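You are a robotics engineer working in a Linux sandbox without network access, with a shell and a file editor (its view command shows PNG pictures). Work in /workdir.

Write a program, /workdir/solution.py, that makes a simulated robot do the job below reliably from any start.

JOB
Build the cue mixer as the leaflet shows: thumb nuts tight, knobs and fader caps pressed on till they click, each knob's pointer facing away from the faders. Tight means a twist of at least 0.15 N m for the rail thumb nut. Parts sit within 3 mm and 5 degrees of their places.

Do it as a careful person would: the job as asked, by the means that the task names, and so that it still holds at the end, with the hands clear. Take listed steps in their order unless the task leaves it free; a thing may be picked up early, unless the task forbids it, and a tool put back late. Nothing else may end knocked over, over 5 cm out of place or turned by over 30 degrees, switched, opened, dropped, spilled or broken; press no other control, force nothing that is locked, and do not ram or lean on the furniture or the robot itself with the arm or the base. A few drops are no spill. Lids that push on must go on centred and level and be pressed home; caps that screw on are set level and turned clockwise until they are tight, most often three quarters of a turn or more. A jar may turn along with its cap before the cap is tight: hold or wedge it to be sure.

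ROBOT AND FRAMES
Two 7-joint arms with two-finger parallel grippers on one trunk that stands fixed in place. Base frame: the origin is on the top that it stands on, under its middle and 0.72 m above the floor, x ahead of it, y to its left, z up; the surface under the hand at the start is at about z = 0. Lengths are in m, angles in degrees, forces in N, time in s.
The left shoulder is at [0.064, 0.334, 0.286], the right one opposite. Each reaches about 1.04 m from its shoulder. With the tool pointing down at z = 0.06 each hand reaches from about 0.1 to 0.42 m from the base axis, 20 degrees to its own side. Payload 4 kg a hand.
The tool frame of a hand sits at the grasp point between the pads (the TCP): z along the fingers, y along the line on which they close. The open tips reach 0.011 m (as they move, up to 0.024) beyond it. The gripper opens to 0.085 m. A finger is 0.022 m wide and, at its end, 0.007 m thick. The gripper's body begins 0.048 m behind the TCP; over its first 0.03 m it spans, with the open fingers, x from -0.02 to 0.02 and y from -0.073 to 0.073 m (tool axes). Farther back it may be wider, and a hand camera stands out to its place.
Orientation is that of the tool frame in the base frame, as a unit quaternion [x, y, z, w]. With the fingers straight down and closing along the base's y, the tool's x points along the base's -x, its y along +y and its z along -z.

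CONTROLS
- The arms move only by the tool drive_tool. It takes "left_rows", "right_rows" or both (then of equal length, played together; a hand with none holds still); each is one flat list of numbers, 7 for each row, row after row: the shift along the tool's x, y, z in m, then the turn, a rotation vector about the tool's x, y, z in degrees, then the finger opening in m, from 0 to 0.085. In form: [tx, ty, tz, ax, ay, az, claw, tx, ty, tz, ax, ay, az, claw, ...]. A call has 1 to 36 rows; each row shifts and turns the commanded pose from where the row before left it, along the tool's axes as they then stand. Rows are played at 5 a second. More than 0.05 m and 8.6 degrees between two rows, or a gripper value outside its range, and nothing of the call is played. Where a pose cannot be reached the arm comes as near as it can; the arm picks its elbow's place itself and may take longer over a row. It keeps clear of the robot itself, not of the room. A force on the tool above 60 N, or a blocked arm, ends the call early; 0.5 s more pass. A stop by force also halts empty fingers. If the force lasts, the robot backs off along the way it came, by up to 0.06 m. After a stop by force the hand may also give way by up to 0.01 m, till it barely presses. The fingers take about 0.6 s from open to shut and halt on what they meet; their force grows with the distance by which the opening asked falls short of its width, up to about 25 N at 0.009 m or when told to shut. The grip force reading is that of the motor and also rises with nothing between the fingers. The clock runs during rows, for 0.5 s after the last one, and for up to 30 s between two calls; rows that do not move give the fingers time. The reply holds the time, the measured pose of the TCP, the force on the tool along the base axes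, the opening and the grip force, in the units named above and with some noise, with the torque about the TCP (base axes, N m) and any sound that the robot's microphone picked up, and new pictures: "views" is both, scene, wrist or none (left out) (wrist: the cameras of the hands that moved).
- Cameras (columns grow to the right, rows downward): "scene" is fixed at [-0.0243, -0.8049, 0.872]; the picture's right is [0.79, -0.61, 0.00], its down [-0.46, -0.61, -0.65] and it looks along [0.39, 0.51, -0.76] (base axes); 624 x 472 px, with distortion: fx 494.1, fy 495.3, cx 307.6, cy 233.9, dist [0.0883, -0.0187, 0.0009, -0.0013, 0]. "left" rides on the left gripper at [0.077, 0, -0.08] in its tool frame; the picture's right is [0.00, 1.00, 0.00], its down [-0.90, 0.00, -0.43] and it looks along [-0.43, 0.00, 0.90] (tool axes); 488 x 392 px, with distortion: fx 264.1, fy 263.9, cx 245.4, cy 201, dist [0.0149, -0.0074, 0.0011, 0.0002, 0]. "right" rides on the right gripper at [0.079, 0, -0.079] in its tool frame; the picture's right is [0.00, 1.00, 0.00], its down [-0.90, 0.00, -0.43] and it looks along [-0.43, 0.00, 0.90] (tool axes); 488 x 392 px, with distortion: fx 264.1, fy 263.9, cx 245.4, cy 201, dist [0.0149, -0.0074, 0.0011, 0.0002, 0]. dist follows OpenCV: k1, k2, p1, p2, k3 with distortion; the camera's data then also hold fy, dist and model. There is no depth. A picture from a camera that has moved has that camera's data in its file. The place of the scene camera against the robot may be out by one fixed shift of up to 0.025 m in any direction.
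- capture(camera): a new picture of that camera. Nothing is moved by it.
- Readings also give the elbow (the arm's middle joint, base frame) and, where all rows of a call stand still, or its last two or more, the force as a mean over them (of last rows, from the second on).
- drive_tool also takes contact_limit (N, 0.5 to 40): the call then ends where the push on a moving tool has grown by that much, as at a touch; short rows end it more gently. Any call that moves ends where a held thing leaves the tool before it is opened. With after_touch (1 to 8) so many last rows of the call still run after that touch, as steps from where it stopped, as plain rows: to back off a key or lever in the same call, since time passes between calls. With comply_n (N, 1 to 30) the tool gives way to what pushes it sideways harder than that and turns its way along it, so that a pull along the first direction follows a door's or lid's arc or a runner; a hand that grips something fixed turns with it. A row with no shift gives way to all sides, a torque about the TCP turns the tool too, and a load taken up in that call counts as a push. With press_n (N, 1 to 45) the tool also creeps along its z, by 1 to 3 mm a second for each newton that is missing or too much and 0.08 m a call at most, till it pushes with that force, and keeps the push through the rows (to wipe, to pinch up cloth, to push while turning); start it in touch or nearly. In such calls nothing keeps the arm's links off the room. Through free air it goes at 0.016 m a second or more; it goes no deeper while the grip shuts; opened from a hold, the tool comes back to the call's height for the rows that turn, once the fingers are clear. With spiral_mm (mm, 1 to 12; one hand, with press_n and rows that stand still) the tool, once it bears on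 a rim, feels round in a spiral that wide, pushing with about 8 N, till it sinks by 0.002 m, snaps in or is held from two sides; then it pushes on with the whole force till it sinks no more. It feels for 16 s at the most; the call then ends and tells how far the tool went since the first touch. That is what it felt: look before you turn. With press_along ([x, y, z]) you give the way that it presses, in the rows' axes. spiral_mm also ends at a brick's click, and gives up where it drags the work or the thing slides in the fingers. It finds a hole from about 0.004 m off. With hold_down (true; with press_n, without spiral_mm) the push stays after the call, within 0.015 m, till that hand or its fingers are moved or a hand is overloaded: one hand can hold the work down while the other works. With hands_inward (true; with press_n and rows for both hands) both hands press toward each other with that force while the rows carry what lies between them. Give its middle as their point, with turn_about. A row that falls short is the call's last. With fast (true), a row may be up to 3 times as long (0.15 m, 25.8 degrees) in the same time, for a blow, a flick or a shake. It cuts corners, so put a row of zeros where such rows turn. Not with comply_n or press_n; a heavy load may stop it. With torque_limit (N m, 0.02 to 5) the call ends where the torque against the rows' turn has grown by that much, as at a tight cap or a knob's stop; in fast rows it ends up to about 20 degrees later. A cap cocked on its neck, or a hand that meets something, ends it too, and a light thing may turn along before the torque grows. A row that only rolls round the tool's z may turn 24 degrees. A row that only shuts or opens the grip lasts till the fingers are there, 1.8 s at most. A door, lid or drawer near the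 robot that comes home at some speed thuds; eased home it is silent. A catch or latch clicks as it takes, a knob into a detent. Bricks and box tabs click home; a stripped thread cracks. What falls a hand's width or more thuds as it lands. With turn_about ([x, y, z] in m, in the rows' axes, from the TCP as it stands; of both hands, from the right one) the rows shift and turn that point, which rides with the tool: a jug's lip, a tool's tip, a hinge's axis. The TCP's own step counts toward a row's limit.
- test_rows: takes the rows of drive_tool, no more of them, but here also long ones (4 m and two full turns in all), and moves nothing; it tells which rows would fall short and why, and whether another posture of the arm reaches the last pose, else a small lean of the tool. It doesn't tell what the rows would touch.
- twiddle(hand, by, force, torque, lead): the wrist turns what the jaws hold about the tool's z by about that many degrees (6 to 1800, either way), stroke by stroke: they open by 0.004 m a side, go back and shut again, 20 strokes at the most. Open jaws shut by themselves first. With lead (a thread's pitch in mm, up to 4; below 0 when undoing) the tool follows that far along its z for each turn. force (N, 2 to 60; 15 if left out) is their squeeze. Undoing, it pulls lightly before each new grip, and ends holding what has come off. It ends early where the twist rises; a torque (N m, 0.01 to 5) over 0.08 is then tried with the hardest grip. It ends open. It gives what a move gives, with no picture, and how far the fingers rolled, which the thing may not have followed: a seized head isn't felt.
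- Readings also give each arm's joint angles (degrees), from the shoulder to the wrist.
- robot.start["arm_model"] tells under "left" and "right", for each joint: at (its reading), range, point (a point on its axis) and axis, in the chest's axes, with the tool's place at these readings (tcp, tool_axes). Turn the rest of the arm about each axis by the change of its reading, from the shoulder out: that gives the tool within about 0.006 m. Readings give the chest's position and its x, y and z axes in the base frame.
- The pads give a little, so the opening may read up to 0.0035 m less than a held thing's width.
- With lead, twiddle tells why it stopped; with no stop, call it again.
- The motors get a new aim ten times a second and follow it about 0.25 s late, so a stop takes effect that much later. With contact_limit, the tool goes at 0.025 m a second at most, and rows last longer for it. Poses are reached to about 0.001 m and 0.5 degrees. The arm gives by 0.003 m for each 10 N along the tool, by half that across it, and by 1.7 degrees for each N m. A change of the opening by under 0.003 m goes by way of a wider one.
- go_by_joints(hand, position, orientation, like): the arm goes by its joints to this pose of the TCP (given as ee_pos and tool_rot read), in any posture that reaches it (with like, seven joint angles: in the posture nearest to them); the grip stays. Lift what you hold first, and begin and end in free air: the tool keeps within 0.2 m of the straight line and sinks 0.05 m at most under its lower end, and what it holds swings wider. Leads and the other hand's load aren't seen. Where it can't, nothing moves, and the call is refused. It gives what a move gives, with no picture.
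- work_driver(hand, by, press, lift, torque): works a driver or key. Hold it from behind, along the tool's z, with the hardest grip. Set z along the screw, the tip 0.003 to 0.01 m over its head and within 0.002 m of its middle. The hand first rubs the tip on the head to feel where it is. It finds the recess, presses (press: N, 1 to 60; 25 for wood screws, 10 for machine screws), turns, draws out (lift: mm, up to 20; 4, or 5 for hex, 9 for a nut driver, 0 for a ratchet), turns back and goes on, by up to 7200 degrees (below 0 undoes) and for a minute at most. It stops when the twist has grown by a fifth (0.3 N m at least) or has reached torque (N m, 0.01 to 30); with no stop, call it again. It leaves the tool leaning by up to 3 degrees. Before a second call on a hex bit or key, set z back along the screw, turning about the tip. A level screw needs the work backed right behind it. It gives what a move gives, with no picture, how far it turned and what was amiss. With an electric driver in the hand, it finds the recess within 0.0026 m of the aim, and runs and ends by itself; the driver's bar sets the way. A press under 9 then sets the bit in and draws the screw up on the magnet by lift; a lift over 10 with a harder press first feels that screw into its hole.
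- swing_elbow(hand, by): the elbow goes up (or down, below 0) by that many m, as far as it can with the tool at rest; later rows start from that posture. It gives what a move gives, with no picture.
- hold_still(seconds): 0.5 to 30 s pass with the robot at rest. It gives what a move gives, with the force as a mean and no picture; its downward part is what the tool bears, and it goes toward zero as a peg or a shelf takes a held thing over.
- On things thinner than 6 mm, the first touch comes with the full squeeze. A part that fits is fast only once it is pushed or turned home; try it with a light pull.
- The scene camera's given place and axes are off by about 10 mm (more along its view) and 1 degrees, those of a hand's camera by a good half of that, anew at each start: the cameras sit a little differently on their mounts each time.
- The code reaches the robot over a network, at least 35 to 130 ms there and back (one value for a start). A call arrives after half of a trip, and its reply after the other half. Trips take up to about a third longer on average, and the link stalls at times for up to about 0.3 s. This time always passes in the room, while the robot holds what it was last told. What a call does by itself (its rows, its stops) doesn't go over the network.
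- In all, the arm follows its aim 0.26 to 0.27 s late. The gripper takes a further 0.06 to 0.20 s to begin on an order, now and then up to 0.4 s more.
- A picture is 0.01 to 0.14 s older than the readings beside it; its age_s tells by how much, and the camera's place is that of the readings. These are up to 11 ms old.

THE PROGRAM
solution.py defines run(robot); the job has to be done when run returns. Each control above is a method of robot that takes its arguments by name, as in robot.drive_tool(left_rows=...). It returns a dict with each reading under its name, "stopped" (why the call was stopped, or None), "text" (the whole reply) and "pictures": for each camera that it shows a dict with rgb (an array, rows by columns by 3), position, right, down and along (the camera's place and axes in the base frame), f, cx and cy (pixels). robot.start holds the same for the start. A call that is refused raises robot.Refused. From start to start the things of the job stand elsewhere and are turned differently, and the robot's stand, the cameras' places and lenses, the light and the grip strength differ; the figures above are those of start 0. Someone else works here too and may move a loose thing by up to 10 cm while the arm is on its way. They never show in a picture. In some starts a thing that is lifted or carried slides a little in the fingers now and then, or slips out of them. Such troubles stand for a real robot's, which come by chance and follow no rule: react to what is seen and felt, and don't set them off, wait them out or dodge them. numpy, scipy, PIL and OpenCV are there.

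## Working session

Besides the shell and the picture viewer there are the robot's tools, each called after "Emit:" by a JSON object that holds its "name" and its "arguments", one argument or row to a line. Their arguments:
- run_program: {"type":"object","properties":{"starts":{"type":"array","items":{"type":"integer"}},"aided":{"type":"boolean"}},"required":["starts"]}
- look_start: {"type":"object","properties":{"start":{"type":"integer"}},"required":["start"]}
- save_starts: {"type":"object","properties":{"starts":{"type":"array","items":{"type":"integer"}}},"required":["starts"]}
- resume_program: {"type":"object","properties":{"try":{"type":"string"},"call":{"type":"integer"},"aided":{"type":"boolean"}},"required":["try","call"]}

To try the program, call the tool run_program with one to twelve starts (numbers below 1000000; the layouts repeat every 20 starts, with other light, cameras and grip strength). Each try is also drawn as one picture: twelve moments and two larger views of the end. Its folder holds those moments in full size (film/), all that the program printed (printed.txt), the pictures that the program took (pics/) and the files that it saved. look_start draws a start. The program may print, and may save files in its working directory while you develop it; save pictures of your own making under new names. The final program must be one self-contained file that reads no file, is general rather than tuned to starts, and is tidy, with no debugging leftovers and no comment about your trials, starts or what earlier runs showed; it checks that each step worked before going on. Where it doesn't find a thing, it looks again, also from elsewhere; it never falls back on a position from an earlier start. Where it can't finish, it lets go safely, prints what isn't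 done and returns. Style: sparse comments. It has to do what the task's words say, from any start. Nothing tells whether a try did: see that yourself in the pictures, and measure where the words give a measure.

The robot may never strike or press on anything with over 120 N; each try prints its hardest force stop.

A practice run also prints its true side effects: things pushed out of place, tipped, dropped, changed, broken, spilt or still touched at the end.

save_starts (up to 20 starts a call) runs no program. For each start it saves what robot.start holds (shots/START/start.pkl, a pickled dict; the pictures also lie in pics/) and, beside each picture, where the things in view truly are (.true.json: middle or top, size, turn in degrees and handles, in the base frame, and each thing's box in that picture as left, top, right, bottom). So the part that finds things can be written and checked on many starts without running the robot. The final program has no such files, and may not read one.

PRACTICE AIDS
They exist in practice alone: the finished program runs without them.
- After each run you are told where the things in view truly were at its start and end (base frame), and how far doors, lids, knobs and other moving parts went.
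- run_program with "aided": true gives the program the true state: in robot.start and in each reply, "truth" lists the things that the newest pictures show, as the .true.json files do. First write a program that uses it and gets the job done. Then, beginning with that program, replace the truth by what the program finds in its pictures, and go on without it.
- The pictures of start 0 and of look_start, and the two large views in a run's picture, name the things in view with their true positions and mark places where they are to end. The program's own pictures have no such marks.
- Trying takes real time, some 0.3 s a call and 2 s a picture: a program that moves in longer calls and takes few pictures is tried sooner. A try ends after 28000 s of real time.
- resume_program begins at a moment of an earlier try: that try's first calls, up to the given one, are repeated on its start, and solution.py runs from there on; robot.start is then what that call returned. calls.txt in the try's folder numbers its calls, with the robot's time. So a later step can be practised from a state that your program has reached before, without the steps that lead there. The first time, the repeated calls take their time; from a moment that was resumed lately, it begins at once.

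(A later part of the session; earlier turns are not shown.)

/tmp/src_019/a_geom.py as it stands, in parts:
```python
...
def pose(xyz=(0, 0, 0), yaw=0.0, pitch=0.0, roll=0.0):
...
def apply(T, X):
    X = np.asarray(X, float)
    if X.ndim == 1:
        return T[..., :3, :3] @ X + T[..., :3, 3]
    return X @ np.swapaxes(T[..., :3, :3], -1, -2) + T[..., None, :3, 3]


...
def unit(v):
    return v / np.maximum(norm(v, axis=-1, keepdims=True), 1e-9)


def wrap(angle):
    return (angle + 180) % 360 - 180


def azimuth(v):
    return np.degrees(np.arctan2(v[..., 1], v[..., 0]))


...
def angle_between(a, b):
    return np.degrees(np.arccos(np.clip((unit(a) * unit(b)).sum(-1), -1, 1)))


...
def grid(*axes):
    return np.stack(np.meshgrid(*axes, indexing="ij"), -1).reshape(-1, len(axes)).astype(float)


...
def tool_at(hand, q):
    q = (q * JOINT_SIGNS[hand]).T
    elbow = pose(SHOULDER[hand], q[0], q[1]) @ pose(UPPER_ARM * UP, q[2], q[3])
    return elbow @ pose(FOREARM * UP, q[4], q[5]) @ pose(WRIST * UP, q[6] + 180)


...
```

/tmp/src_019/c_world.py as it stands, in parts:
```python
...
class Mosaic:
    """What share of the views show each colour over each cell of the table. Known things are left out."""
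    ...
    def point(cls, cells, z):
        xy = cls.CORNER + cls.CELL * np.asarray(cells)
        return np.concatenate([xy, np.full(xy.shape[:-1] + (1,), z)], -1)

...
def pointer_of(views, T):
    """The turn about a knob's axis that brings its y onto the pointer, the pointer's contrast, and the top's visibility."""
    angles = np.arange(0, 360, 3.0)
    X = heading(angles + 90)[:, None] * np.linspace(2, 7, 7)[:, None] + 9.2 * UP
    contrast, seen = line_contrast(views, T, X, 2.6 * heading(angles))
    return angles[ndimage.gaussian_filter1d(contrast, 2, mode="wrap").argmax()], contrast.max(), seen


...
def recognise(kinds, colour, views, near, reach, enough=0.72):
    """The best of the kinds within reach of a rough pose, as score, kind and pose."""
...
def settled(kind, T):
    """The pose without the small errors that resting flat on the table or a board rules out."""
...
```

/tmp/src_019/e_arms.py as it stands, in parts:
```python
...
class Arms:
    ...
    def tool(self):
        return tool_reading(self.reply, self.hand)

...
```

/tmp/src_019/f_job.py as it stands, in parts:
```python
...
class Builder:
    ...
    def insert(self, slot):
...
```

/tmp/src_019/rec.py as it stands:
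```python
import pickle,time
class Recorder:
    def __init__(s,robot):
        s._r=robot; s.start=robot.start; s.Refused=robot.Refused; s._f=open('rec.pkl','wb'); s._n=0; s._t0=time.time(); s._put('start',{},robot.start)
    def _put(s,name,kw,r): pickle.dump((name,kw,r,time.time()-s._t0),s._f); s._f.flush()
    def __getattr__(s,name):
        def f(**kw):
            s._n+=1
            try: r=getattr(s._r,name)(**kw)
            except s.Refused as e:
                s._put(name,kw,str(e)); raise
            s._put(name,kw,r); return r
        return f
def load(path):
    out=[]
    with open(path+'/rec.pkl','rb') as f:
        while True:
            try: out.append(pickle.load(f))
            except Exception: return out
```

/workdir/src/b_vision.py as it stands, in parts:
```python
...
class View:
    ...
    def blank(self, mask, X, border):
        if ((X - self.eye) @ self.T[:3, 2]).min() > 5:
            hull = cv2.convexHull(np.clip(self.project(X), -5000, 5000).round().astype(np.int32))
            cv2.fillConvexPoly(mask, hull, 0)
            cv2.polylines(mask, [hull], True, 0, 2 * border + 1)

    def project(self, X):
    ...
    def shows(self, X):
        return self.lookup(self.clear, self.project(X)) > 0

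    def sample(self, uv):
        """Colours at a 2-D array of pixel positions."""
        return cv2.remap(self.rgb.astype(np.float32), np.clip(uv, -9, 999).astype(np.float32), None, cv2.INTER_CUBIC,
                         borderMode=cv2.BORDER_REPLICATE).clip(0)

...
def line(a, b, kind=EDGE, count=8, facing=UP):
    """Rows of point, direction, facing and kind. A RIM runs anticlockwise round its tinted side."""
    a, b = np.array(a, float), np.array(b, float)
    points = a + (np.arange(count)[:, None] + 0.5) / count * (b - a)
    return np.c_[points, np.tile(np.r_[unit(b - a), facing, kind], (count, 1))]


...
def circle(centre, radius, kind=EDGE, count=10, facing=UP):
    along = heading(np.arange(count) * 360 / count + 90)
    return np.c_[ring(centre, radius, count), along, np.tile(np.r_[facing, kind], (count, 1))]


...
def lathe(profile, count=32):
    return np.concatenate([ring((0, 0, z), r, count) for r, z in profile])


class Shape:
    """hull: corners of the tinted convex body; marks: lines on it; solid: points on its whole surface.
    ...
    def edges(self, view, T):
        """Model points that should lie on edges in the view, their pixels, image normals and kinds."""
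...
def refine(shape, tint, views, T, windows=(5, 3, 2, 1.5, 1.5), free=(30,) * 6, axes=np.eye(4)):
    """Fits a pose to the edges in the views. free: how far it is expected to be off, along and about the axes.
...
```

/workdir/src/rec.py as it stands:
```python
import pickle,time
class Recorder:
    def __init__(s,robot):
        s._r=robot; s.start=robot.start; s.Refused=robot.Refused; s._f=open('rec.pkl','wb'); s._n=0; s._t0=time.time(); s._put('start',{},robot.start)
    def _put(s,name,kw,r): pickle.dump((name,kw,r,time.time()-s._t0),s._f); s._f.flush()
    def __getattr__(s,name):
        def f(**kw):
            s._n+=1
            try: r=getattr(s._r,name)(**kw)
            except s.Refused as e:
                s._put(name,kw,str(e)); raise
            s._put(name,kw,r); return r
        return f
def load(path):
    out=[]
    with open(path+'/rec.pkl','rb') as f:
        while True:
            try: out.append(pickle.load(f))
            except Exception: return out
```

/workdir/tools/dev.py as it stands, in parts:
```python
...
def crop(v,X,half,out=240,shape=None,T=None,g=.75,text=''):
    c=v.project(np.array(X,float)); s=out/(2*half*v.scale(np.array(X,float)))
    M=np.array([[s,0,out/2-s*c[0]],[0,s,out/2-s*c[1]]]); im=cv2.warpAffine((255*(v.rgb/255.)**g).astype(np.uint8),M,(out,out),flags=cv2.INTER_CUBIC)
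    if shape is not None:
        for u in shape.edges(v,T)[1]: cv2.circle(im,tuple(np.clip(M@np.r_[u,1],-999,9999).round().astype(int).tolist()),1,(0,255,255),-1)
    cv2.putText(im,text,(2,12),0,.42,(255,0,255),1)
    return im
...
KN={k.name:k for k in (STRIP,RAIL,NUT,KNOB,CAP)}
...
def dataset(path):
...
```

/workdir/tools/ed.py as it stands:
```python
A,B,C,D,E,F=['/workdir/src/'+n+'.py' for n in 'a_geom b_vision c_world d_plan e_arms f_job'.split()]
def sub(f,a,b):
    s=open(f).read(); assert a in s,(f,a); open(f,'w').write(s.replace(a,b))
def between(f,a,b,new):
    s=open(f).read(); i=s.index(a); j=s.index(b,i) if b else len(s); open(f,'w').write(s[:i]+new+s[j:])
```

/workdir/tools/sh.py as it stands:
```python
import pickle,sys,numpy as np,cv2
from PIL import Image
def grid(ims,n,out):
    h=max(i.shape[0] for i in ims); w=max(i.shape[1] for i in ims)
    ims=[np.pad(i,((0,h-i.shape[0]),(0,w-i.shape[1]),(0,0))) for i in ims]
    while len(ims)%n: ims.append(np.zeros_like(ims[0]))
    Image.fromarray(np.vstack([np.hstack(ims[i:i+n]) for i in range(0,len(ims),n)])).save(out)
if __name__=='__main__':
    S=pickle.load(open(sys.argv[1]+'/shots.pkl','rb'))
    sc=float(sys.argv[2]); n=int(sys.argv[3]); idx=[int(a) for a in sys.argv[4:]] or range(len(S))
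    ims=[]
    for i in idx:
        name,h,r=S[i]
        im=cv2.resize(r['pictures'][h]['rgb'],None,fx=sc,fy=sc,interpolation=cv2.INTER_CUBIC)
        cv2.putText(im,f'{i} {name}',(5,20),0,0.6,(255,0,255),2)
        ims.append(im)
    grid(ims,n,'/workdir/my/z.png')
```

View /workdir/my/z.png

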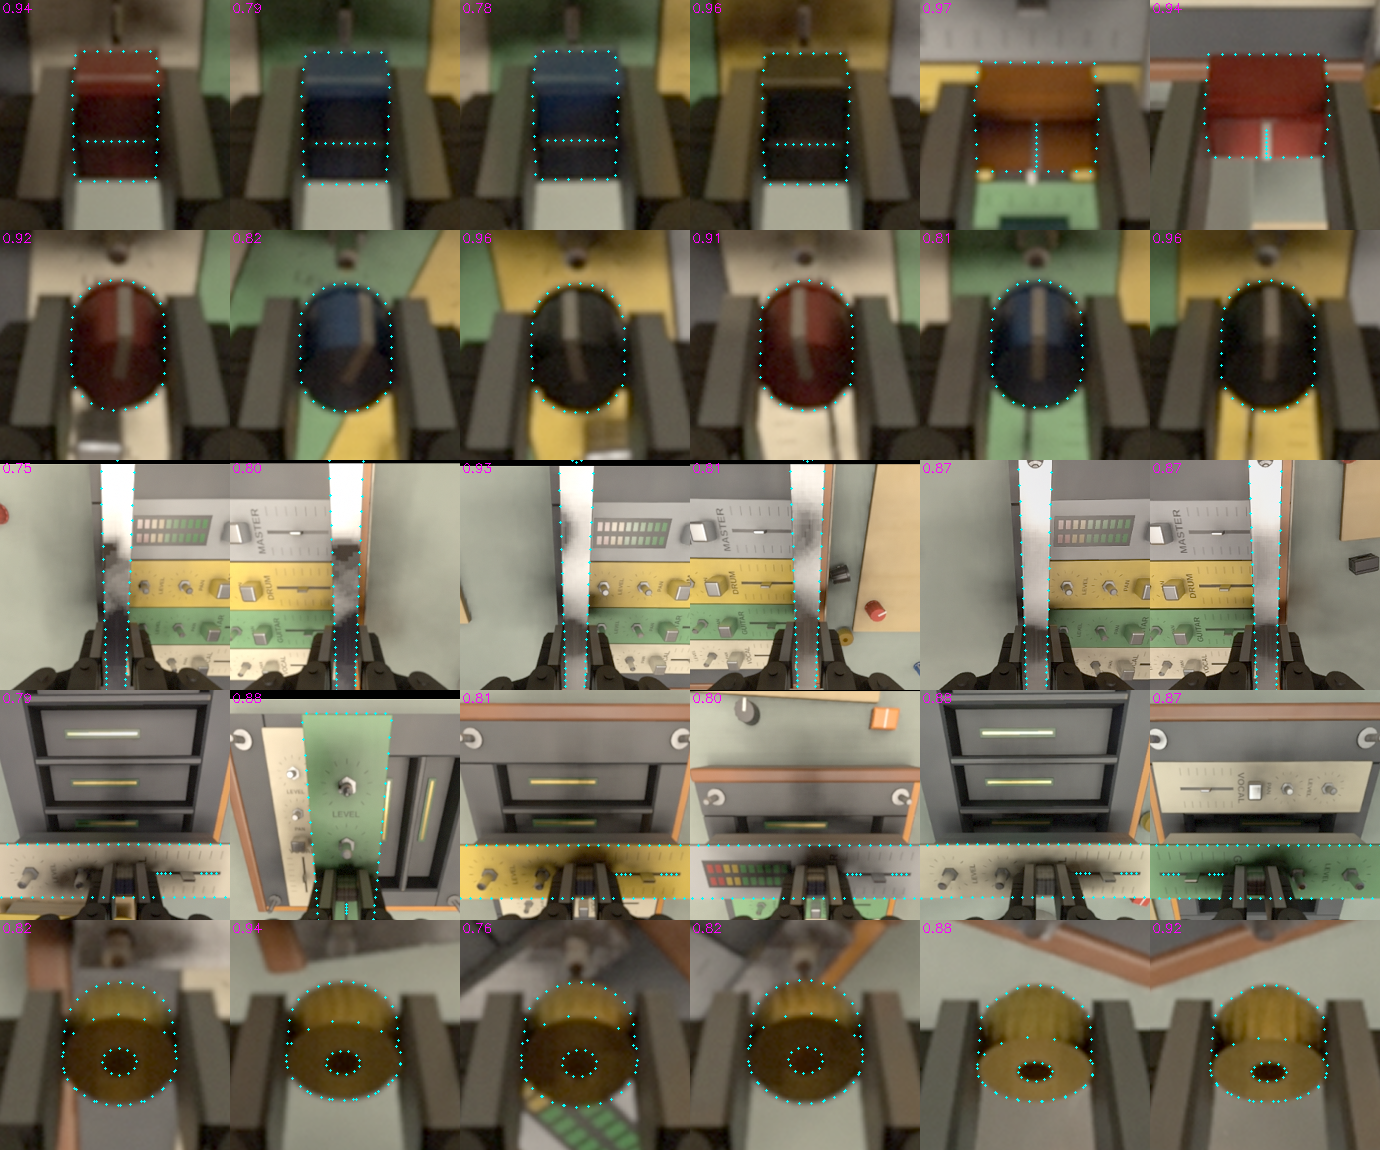

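```bash
cd /workdir && cat > /tmp/h8.py <<'EOF'
import sys; sys.path.insert(0,'/workdir/tools')
from dev import *
D=dataset('data/h19.pkl'); ims=[]
def pointer(colour,views,T,free):
    T=T@pose(yaw=pointer_of(views,T)[0])
    return refine(POINTED_KNOB,TINTS[colour],views,T,(2,2,1.5,1.5),(free,free,free,.1,.1,20),T)+(T,)
E=[]
for h in D:
    if h['kind']!='knob': continue
    for v in h['views']:
        T=v.tool@inv(h['grip']); L=[x for x in v.truth if norm(np.array(x['centre'])*1000-T[:3,3])<14]
        S=refine(KNOB_SHAPE,TINTS[h['colour']],[v],T,(4,2,1.5),(.1,.3,4,.1,.1,.1),v.tool)[0]
        S,q,C=pointer(h['colour'],[v],S,.3); ims.append(crop(v,T[:3,3],15,150,POINTED_KNOB,S,.5))
        if L: y=L[0]['yaw']; E.append([wrap(azimuth(X[:3,0])-y) for X in (T,C,S)]); print(h['run'][-2:],v.i,np.array(E[-1]).round(1),round(q,2),round(pointer_of([v],S)[1],2),round(azimuth(inv(h['grip'])[:3,1])),end=' | ')
print(); print(np.std(E,0),np.mean(E,0)); E=[]
mont(ims[:20],10,'/workdir/my/z.png')
for d in dataset('data/d19.pkl')+dataset('data/d17.pkl'):
    if d['truth'] and 'knob' in d['truth']['name'] and d['truth']['tilt']<5:
        s,k,T=recognise([KNOB],d['colour'],d['views'],d['T'],12); T=settled(KNOB,T); S,q,C=pointer(d['colour'],d['views'],T,.3); E.append([wrap(azimuth(X[:3,0])-d['truth']['yaw']) for X in (T,S)])
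print(np.array(E).T.round(1),np.std(E,0))
EOF
python3 /tmp/h8.py
```

```text
41 523 [2.5 2.5 1.4] 0.94 0.23 5 | 41 526 [ 2.5 -3.5 -0.1] 0.87 0.14 5 | 41 547 [ 2.4 -0.6  1.3] 0.94 0.13 22 | 41 550 [ 2.7 -3.3  2. ] 0.85 0.11 22 | 41 564 [-1.8  1.2  0.5] 0.79 0.41 -8 | 41 567 [-2.4 -2.4 -0. ] 0.87 0.17 -8 | 41 582 [-2.3 -2.3 -1. ] 0.95 0.19 -7 | 41 585 [-2.5  0.5 -0.6] 0.91 0.16 -7 | 41 601 [-1.6  1.4  0.2] 0.93 0.21 2 | 41 604 [-1.5  1.5  0.4] 0.77 0.19 2 | 42 752 [-2.9  3.1  0. ] 0.86 0.59 -68 | 42 755 [ -2.8 132.2 134.1] 0.15 0.15 -68 | 42 774 [-0.5 -6.5 -3.2] 0.83 0.53 -20 | 42 777 [-0.6 -0.6 -0.5] 0.96 0.41 -20 | 42 795 [-0.1 -3.1 -1.1] 0.86 0.25 -8 | 42 798 [ 0.4 -2.6 -0.7] 0.92 0.07 -8 | 42 1517 [ -0.6 -12.6  -5.4] 0.83 0.19 -35 | 42 1521 [-0.5 -0.5 -1.5] 0.86 0.25 -35 | 42 1536 [0.7 9.7 1. ] 0.85 0.62 -153 | 42 1539 [0.7 3.7 0.7] 0.79 0.28 -153 | 43 463 [ 0.1 -2.9  0.4] 0.92 0.21 8 | 43 466 [ 0.8 -2.2 -0.1] 0.91 0.11 8 | 43 486 [ 1.6 -1.4 -0.3] 0.93 0.29 -6 | 43 489 [ 0.8 -2.2 -1. ] 0.95 0.16 -6 | 43 534 [-0.7 -0.7 -0.6] 0.82 0.55 -171 | 43 537 [0.  9.  1.3] 0.78 0.1 -171 | 43 552 [-1.6  1.4  0.7] 0.82 0.32 -173 | 43 556 [-1.9  4.1 -1.6] 0.85 0.23 -173 | 43 572 [2.1 2.1 1.2] 0.97 0.42 1 | 43 575 [16.1  1.1  0.6] 0.91 0.03 1 | 
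[ 3.38 24.12 24.14] [0.3  4.2  4.27]
[[ 2.5  2.6 -2.1  1.  -1.8 -0.2 -0.6  1.1  1.   0.9  0.2 -1.4 -0.3 -2.5  1.1  1.1 -0.1 -3.8  1.9  0.3 -0.2  3.1 -0.2 -0.7 -1.1  0.6  0.3 -1.6 -0.3 -1.2 -1.2 -0.  -0.1 -2.5]
 [ 1.8  0.1 -1.2  0.3  0.6 -0.5 -0.5 -0.4  0.8 -0.3  0.5  0.1 -0.4 -1.4  1.   2.1  0.4  0.2  0.8 -0.3 -0.1 -0.4 -0.3  0.2 -0.3 -0.   0.8  0.4  1.1 -0.6 -0.1 -0.9  0.7 -0.1]] [1.51 0.73]
```

View /workdir/my/z.png

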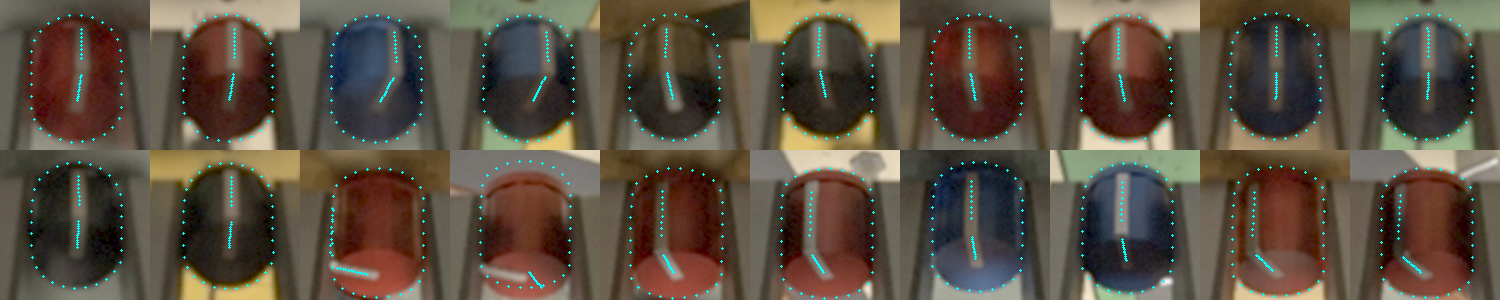

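```bash
cd /workdir && cat > /tmp/h9.py <<'EOF'
import sys; sys.path.insert(0,'/workdir/tools')
from dev import *
D=dataset('data/h19.pkl'); E=[]
PO=Shape(None,[POINTED_KNOB.marks],[KNOB_SHAPE.solid])
for h in D:
    if h['kind']!='knob': continue
    for v in h['views']:
      for off in (0,-13):
        T=v.tool@inv(h['grip'])@pose(yaw=off); L=[x for x in v.truth if norm(np.array(x['centre'])*1000-T[:3,3])<14]; tint=TINTS[h['colour']]
        if not L: continue
        fits=[]
        for z,yaw in grid([0,2.5,5,7.5],[0,-10,10,-20,20,-30,30]):
            S,q=refine(POINTED_KNOB,tint,[v],T@pose(-z*UP,yaw),(2,2,1.5,1.5),(.15,.15,3,.1,.1,20),T); fits.append((q-.015*norm(S[:3,3]-T[:3,3]),S))
        q,S=max(fits,key=lambda f:f[0])
        E.append([wrap(azimuth(X[:3,0])-L[0]['yaw']) for X in [S]+[refine(PO,tint,[v],S,(1.5,1.5),(f,f,f,.1,.1,20),S)[0] for f in (.1,.2,.5)]]+[q,S[2,3]-1000*L[0]['centre'][2]])
E=np.array(E); print(E.std(0),E.mean(0),abs(E).max(0),E.min(0))
# frame from the hover picture
import copy; E=[]
for h in D:
    v=copy.copy(h['views'][1]); v.clear=v.clear.copy(); k=KN[h['kind']]; v.blank(v.clear,apply(v.tool@inv(h['grip']),k.shape.solid),4)
    F=h['frame']; o=[]
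    for d in (pose(),pose((2,-2,0),.7),pose((-4,3,0),-1.5),pose((25,14,0),5)):
        T,q=refine(FRAME_TRIM,TINTS['wood'],[v],F@d,(9,5,3,2,1.5,1.5),(3,3,.01,.01,.01,1.5)); e=inv(F)@T
        o+=[norm(apply(T,h['slot'][:3,3])-apply(F,h['slot'][:3,3])),q]
    X,uv,nr,kd=FRAME_TRIM.edges(v,F); s=v.shows(apply(F,X)); E.append(o+[(s&(abs(X[:,0])>110)).sum(),(s&(abs(X[:,0])<110)).sum()])
E=np.array(E); print(np.percentile(E,[0,5,25,50,75,95,100],axis=0))
EOF
python3 /tmp/h9.py
cat > /tmp/h10.py <<'EOF'
import sys; sys.path.insert(0,'/workdir/tools')
from dev import *
D=[d for d in dataset('data/d19.pkl')+dataset('data/d17.pkl') if d['colour']=='brass' and d['truth']]
def shape(p):
    R,Rb,zb,rh,zt,zh,Rt=p
    return Shape(lathe([(rh,zh),(Rb,zb),(R,zt)]),[circle((0,0,7.5),3.2,HOLE,12),circle((0,0,-7.5),4,HOLE,12,-UP),circle((0,0,7.4),Rt,count=14),circle((0,0,-7.4),7.2,count=14,facing=-UP)],[NUT_SHAPE.solid])
S=[];cnt={}
for d in D:
    t=d['truth']['tilt']; P=np.array(d['truth']['centre'])*1000; cnt[t//20]=cnt.get(t//20,0)+1
    if cnt[t//20]>(99 if t<100 else 6) or (t==0 and cnt[0]%3): continue
    if t in (0,180): P[2]=7.5 if P[2]<10 else 16.5; T=refine(NUT_SHAPE,TINTS['brass'],d['views'],pose(P,0,t),(2,1.5,1.5),(9,9,.01,.01,.01,.01))[0]
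    else: T=recognise([NUT],'brass',d['views'],d['T'],12)[2]
    S.append((d['views'],T,t))
for h in dataset('data/h19.pkl')[::2]:
    if h['kind']=='thumb nut': v=h['views'][1]; S.append(([v],v.tool@inv(h['grip']),-1))
def q(p): 
    sh=shape(p); return np.mean([refine(sh,TINTS['brass'],V,T,(1.5,1.5),(.05,.05,2,.01,.01,.01) if t<0 else (2,2,.01,.01,.01,.01) if t in(0,180) else (2,)*6)[1] for V,T,t in S])
p=np.array([10.9,10.9,-3.3,7.3,7.3,-7.3,10.8]); b=q(p); print(b)
for st in (.4,.2,.1):
    for rep in range(2):
        for i in range(7):
            for s in (st,-st):
                x=p.copy(); x[i]+=s; c=q(x)
                if c>b: p,b=x,c; break
    print(p,b)
EOF
python3 /tmp/h10.py
```

```text
[13.32 13.3  12.93 12.17  0.14  1.35] [1.1  1.2  1.23 0.97 0.78 0.02] [46.23 46.59 44.72 40.66  0.93  4.17] [-33.89 -34.22 -34.44 -35.7    0.35  -4.17]
[[ 0.    0.    0.16  0.    0.18  0.   14.23  0.    0.    0.  ]
 [ 0.12  0.48  0.25  0.46  0.4   0.16 18.83  0.    0.    8.9 ]
 [ 0.4   0.66  0.7   0.62  0.86  0.51 26.37  0.   20.   14.5 ]
 [ 0.73  0.79  1.23  0.75  2.6   0.69 29.57  0.   31.   21.  ]
 [ 1.14  0.87  1.86  0.87  4.01  0.82 35.19  0.17 39.   29.  ]
 [ 4.41  0.93  4.43  0.93  7.73  0.92 39.82  0.44 52.1  40.  ]
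 [ 7.67  0.97  7.83  0.97 14.15  0.97 42.28  0.59 62.   40.  ]]
0.5493485986596175
[10.5 10.5 -2.9  6.9  7.3 -7.3 10.4] 0.6419909144230447
[10.7 10.7 -2.7  6.7  7.1 -7.5 10.2] 0.6637259321738728
[10.7 10.8 -2.6  6.8  7.1 -7.5 10.2] 0.6666942009896857
```

```bash
cd /workdir && cat > /tmp/e1.py <<'EOF'
exec(open('tools/ed.py').read())
between(B,'NUT_SHAPE =','KNOB_SHAPE =','''NUT_SHAPE = Shape(lathe([(6.9, -7.5), (10.75, -2.6), (10.7, 7.15)]),
                  [circle((0, 0, 7.5), 3.2, HOLE, 12), circle((0, 0, -7.5), 4, HOLE, 12, -UP),
                   circle((0, 0, 7.4), 10.3, count=14), circle((0, 0, -7.4), 7.1, count=14, facing=-UP)],
                  [lathe([(7, -7.5), (10.9, -2.5), (10.9, 2.5), (10.9, 7.5), (4, 7.5)], 16)])
''')
EOF
python3 /tmp/e1.py
cat > /tmp/h9.py <<'EOF'
import sys; sys.path.insert(0,'/workdir/tools')
from dev import *
D=dataset('data/h19.pkl'); E=[]; ims=[]
PO=Shape(None,[POINTED_KNOB.marks],[KNOB_SHAPE.solid])
def stripe(views,T):
    angles=np.arange(0,360,3.); total=np.zeros(len(angles)); m=POINTED_KNOB.marks; Rs=T@pose(yaw=angles)
    for v in views:
        on,a,b=(np.log(v.sample(v.project(apply(Rs,m[:,:3]+[s,0,0]))).min(2)+10) for s in (0,2.3,-2.3))
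        facing=(unit(v.eye-apply(Rs,m[:,:3]))*(m[:,6:9]@np.swapaxes(Rs[:,:3,:3],1,2))).sum(2)>0.3
        total+=(np.tanh((on-np.maximum(a,b))/.2).clip(-.2)*facing).mean(1)
    total=ndimage.gaussian_filter1d(total,1,mode='wrap'); i=total.argmax()
    return angles[i],total[i]/len(views),total[abs(wrap(angles-angles[i]))>20].max()/len(views)
for h in D:
    if h['kind']!='knob': continue
    for v in h['views']:
      for off in (0,4):
        T=v.tool@inv(h['grip'])@pose(off*UP,yaw=off); L=[x for x in v.truth if norm(np.array(x['centre'])*1000-T[:3,3])<14]; tint=TINTS[h['colour']]
        if not L: continue
        fits=[]
        for z in np.arange(-3,9,1.):
            S=T@pose(-z*UP); a,c,c2=stripe([v],S); S,q=refine(POINTED_KNOB,tint,[v],S@pose(yaw=a),(2,1.5,1.5),(.15,.15,1,.1,.1,10),T); fits.append((q+c-.015*norm(S[:3,3]-T[:3,3]),S,q,c,c2))
        _,S,q,c,c2=max(fits,key=lambda f:f[0])
        E.append([wrap(azimuth(X[:3,0])-L[0]['yaw']) for X in [S]+[refine(PO,tint,[v],S,(1.5,1.5),(f,f,f,.1,.1,20),S)[0] for f in (.1,.2,.5)]]+[q,c,c2,S[2,3]-1000*L[0]['centre'][2]])
        if abs(E[-1][0])>2: print(v.i,np.array(E[-1]))
E=np.array(E); print(E.std(0),E.mean(0),abs(E).max(0),E.min(0),sep='\n')
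import copy; E=[]
for h in D:
    v=copy.copy(h['views'][1]); v.clear=v.clear.copy(); k=KN[h['kind']]; v.blank(v.clear,apply(v.tool@inv(h['grip']),k.shape.solid),4)
    F=h['frame']; o=[]
    for d in (pose(),pose((2,-2,0),.7),pose((-4,3,0),-1.5),pose((25,14,0),5)):
        T,q=refine(FRAME_TRIM,TINTS['wood'],[v],F@d,(2,2,1.5),(1,1,.01,.01,.01,.2)); e=inv(F)@T
        o+=[norm(apply(T,h['slot'][:3,3])-apply(F@d,h['slot'][:3,3])),q]
    E.append(o)
    if o[1]<.5 or o[0]>1.5: print(h['run'],v.i,h['kind'],np.array(o))
E=np.array(E); print(np.percentile(E,[0,5,25,50,75,95,100],axis=0))
EOF
python3 /tmp/h9.py
```

```text
774 [-4.27 -3.86 -3.31 -2.17  0.81  0.97  0.18  0.87]
774 [-4.26 -3.82 -3.22 -2.13  0.81  0.97  0.15  0.93]
795 [-2.38 -1.99 -1.5  -0.99  0.85  0.96  0.25  0.63]
795 [-2.4  -2.   -1.48 -0.96  0.84  0.95  0.24  0.67]
798 [-2.07 -1.82 -1.51 -1.14  0.88  0.91  0.03  0.91]
798 [-2.04 -1.81 -1.51 -1.14  0.89  0.91  0.02  0.92]
1517 [-8.4  -8.13 -7.81 -7.22  0.71  0.95  0.14 -0.56]
1517 [-8.45 -8.16 -7.83 -7.23  0.71  0.93  0.14 -0.56]
1521 [-3.23 -3.23 -3.12 -2.23  0.84  0.84  0.05  0.01]
1521 [-3.25 -3.26 -3.15 -2.24  0.84  0.85  0.05  0.01]
1536 [9.55 6.74 4.78 0.3  0.62 0.58 0.13 0.89]
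1536 [9.7  6.77 4.79 0.32 0.62 0.58 0.12 0.89]
1539 [ 4.11  3.29  1.48 -2.5   0.72  0.54  0.12  0.78]
1539 [ 4.2   3.34  1.55 -2.54  0.71  0.54  0.12  0.77]
463 [-2.67 -2.16 -0.78  0.62  0.77  0.98  0.2   1.54]
463 [-2.69 -2.18 -0.79  0.63  0.77  0.97  0.19  1.54]
466 [-2.12 -1.72 -1.08 -0.32  0.83  0.95  0.02  1.52]
466 [-2.11 -1.71 -1.07 -0.32  0.83  0.96  0.03  1.52]
489 [-3.55 -3.08 -2.22 -1.49  0.82  0.97  0.06  1.19]
489 [-3.48 -2.96 -2.16 -1.44  0.83  0.96  0.03  1.28]
537 [ 2.68  2.14  1.09 -0.91  0.74  0.56  0.16 -0.34]
537 [ 2.59  2.11  1.06 -0.91  0.74  0.56  0.15 -0.34]
556 [ 2.02  1.69  1.18  0.25  0.81  0.58  0.06 -0.21]
[3.03 2.53 2.07 1.64 0.08 0.16 0.1  0.65]
[-0.65 -0.63 -0.52 -0.53  0.84  0.84  0.14  0.56]
[9.7  8.16 7.83 7.23 0.96 0.99 0.51 1.61]
[-8.45 -8.16 -7.83 -7.23  0.62  0.54 -0.   -0.56]
019_start42 777 knob [0.08 0.49 1.2  0.37 0.11 0.3  1.29 0.28]
019_start42 1521 knob [0.18 0.48 0.8  0.37 0.85 0.33 0.75 0.18]
019_start44 834 thumb nut [0.12 0.29 0.28 0.3  0.44 0.33 0.62 0.  ]
[[0.   0.29 0.   0.   0.   0.   0.   0.  ]
 [0.12 0.55 0.   0.   0.   0.   0.   0.  ]
 [0.37 0.68 0.8  0.33 0.54 0.16 0.   0.  ]
 [0.61 0.81 1.2  0.44 1.09 0.23 0.46 0.08]
 [0.78 0.87 1.57 0.54 1.52 0.3  0.78 0.12]
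 [1.15 0.93 2.54 0.61 2.05 0.42 1.51 0.21]
 [1.34 0.97 2.79 0.92 2.16 0.54 1.84 0.34]]
```

```bash
cd /workdir && cat > /tmp/h11.py <<'EOF'
exec(open('/tmp/h9.py').read().split('for h in D:')[0])
S0=[]
for h in D:
    if h['kind']!='knob': continue
    for v in h['views']:
        T=v.tool@inv(h['grip']); L=[x for x in v.truth if norm(np.array(x['centre'])*1000-T[:3,3])<14]; tint=TINTS[h['colour']]
        if not L: continue
        fits=[]
        for z in np.arange(-3,9,1.5):
            S=T@pose(-z*UP); a,c,c2=stripe([v],S); S,q=refine(POINTED_KNOB,tint,[v],S@pose(yaw=a),(2,1.5,1.5),(.3,.3,1,.1,.1,10),T); fits.append((q+c-.015*norm(S[:3,3]-T[:3,3]),S))
        S0.append(([v],tint,max(fits,key=lambda f:f[0])[1],L[0]['yaw']))
S1=[]
for d in dataset('data/d19.pkl'):
    if d['truth'] and 'knob' in d['truth']['name'] and d['truth']['tilt']<5:
        s,k,T=recognise([KNOB],d['colour'],d['views'],d['T'],12); S1.append((d['views'],TINTS[d['colour']],settled(KNOB,T),d['truth']['yaw']))
def ev(p,S):
    r0,r1,zt,ra,rb,f=p; sh=Shape(None,[line((0,r0,zt),(0,r1,zt),LIGHT_LINE,12),line((0,ra,-4),(0,rb,7),LIGHT_LINE,8,(0,1,.3))],[KNOB_SHAPE.solid])
    return np.array([wrap(azimuth(refine(sh,t,V,T,(2,1.5,1.5),(f,f,.3,.1,.1,20),T)[0][:3,0])-y) for V,t,T,y in S])
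rms=lambda p:np.sqrt((ev(p,S0)**2).mean()+(ev(p,S1)**2).mean())
p=np.array([1.8,8,9.3,9.4,9.4,.8]); b=rms(p)
for st in (.4,.2):
    for rep in range(2):
        for i in range(6):
            for s in (st,-st):
                x=p.copy(); x[i]+=s
                if x[5]<.1: continue
                c=rms(x)
                if c<b: p,b=x,c; break
print(p,b); print(ev(p,S0).round(1)); print(ev(p,S1).round(1))
EOF
python3 /tmp/h11.py
```

```text
[ 0.8  9.  10.1  9.4  9.4  1.6] 1.595164645923652
[ 1.2 -0.4  1.2  1.6  0.7 -0.  -0.7 -1.1  0.4  0.3 -0.6 -0.9 -0.6 -0.2  0.2 -0.9 -4.3 -1.  -1.3 -3.3  1.5  0.4  1.3 -0.6 -1.3 -1.3 -0.1  0.2  1.  -0.7]
[ 2.2  0.  -0.8  0.4  0.8 -0.8  1.2 -0.2  0.3 -1.7 -0.4  0.  -0.8  0.2 -0.2]
```

```bash
cd /workdir && cat > /tmp/g1.py <<'EOF'
import sys; sys.path.insert(0,'/workdir/tools')
from dev import *
ok=[]
for run in ('019_start41','019_start42','019_start43','019_start44'):
    R=rec.load('runs/'+run); last=None
    for i,(n,kw,r,t) in enumerate(R):
        if n=='go_by_joints':
            h=kw['hand']; q0=np.array(last[h+'_joint angles']); P=tool_at(h,np.linspace(q0,kw['like'],30)); X=P[:,:3,3]; d=unit(X[-1]-X[0])
            sink=min(X[0,2],X[-1,2])-X[:,2].min(); dev=norm((X-X[0])-np.outer((X-X[0])@d,d),axis=1).max(); dq=abs(q0-kw['like']).max()
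            if isinstance(r,str): print(run,i,'refused sink %.0f dev %.0f'%(sink,dev),q0.round(),np.round(kw['like']),'lean %.0f'%angle_between(P[-1,:3,2],-UP),'cam z %.0f'%apply(P[-1],[90,0,-90])[2])
            else:
                e=abs(np.array(r[h+'_joint angles'])-kw['like']).max(); dt=r['time_s']-last['time_s']; ok.append([sink,dev,dq,dt,e,norm(X[-1]-X[0]),angle_between(P[-1,:3,2],-UP)])
                if ok[-1][-1]>55: print('   ok',run,i,np.array(ok[-1]).round(),np.round(kw['like']),'cam z %.0f'%apply(P[-1],[90,0,-90])[2])
        if not isinstance(r,str): last=r
    d,M,*_=pickle.load(open(sorted(glob.glob(f'runs/{run}/state*.pkl'),key=len)[0],'rb')); P=Mosaic.point(np.argwhere(d['top']),0); print('table',P.min(0),P.max(0))
print(np.percentile(ok,[50,90,99,100],axis=0))
EOF
python3 /tmp/g1.py
```

```text
table [-220. -928.    0.] [1008.  576.    0.]
   ok 019_start42 869 [  3.  22.  47.   3.   0. 140.  72.] [  21.   71.   -0.   67.   62.   91. -142.] cam z 211
   ok 019_start42 888 [ 70. 103.  80.   5.   1.  52.  72.] [  23.   68.   -0.   68.   61.   93. -140.] cam z 241
   ok 019_start42 889 [ 0.  0.  3.  1.  1. 31. 72.] [  23.   71.   -0.   67.   61.   92. -142.] cam z 211
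019_start42 2007 refused sink 0 dev 16 [ -1.  28.  -0. 115.  31.  31.  95.] [-18.  39.  -0. 114.  61. -16.  31.] lean 38 cam z 175
table [ -36. -984.    0.] [736. 392.   0.]
019_start43 655 refused sink 23 dev 170 [ 54.  41.   0. 101. -61.   9. 144.] [ 20.  58.   0. 116.  72. -70.  -6.] lean 72 cam z 211
019_start43 676 refused sink 22 dev 169 [ 54.  40.   1. 101. -61.  10. 143.] [ 20.  58.   0. 116.  72. -70.  -6.] lean 72 cam z 211
   ok 019_start43 697 [ 21. 168. 148.  10.   2. 116.  72.] [ 20.  58.   0. 116.  72. -70.  -6.] cam z 211
table [ -40. -684.    0.] [736. 684.   0.]
019_start44 748 refused sink 32 dev 73 [ 24.   2.   4. 134.   8.  22.  54.] [-34.  59.  -0. 133.  87. -72.  13.] lean 72 cam z 211
   ok 019_start44 816 [ 23.  39.  96.   6.   2. 103.  66.] [ 44.  53.  -0. 122.  12. -61.  -1.] cam z 219
table [ -36. -388.    0.] [736. 984.   0.]
[[   0.     10.34   42.06    2.9     1.4   171.95    5.  ]
 [   0.52   48.7   111.01    6.5     3.1   314.08   42.  ]
 [  21.08  301.32  242.02   13.04    9.02  765.33   42.  ]
 [  69.91  524.23  306.52   16.1    44.99 1067.29   72.  ]]
```

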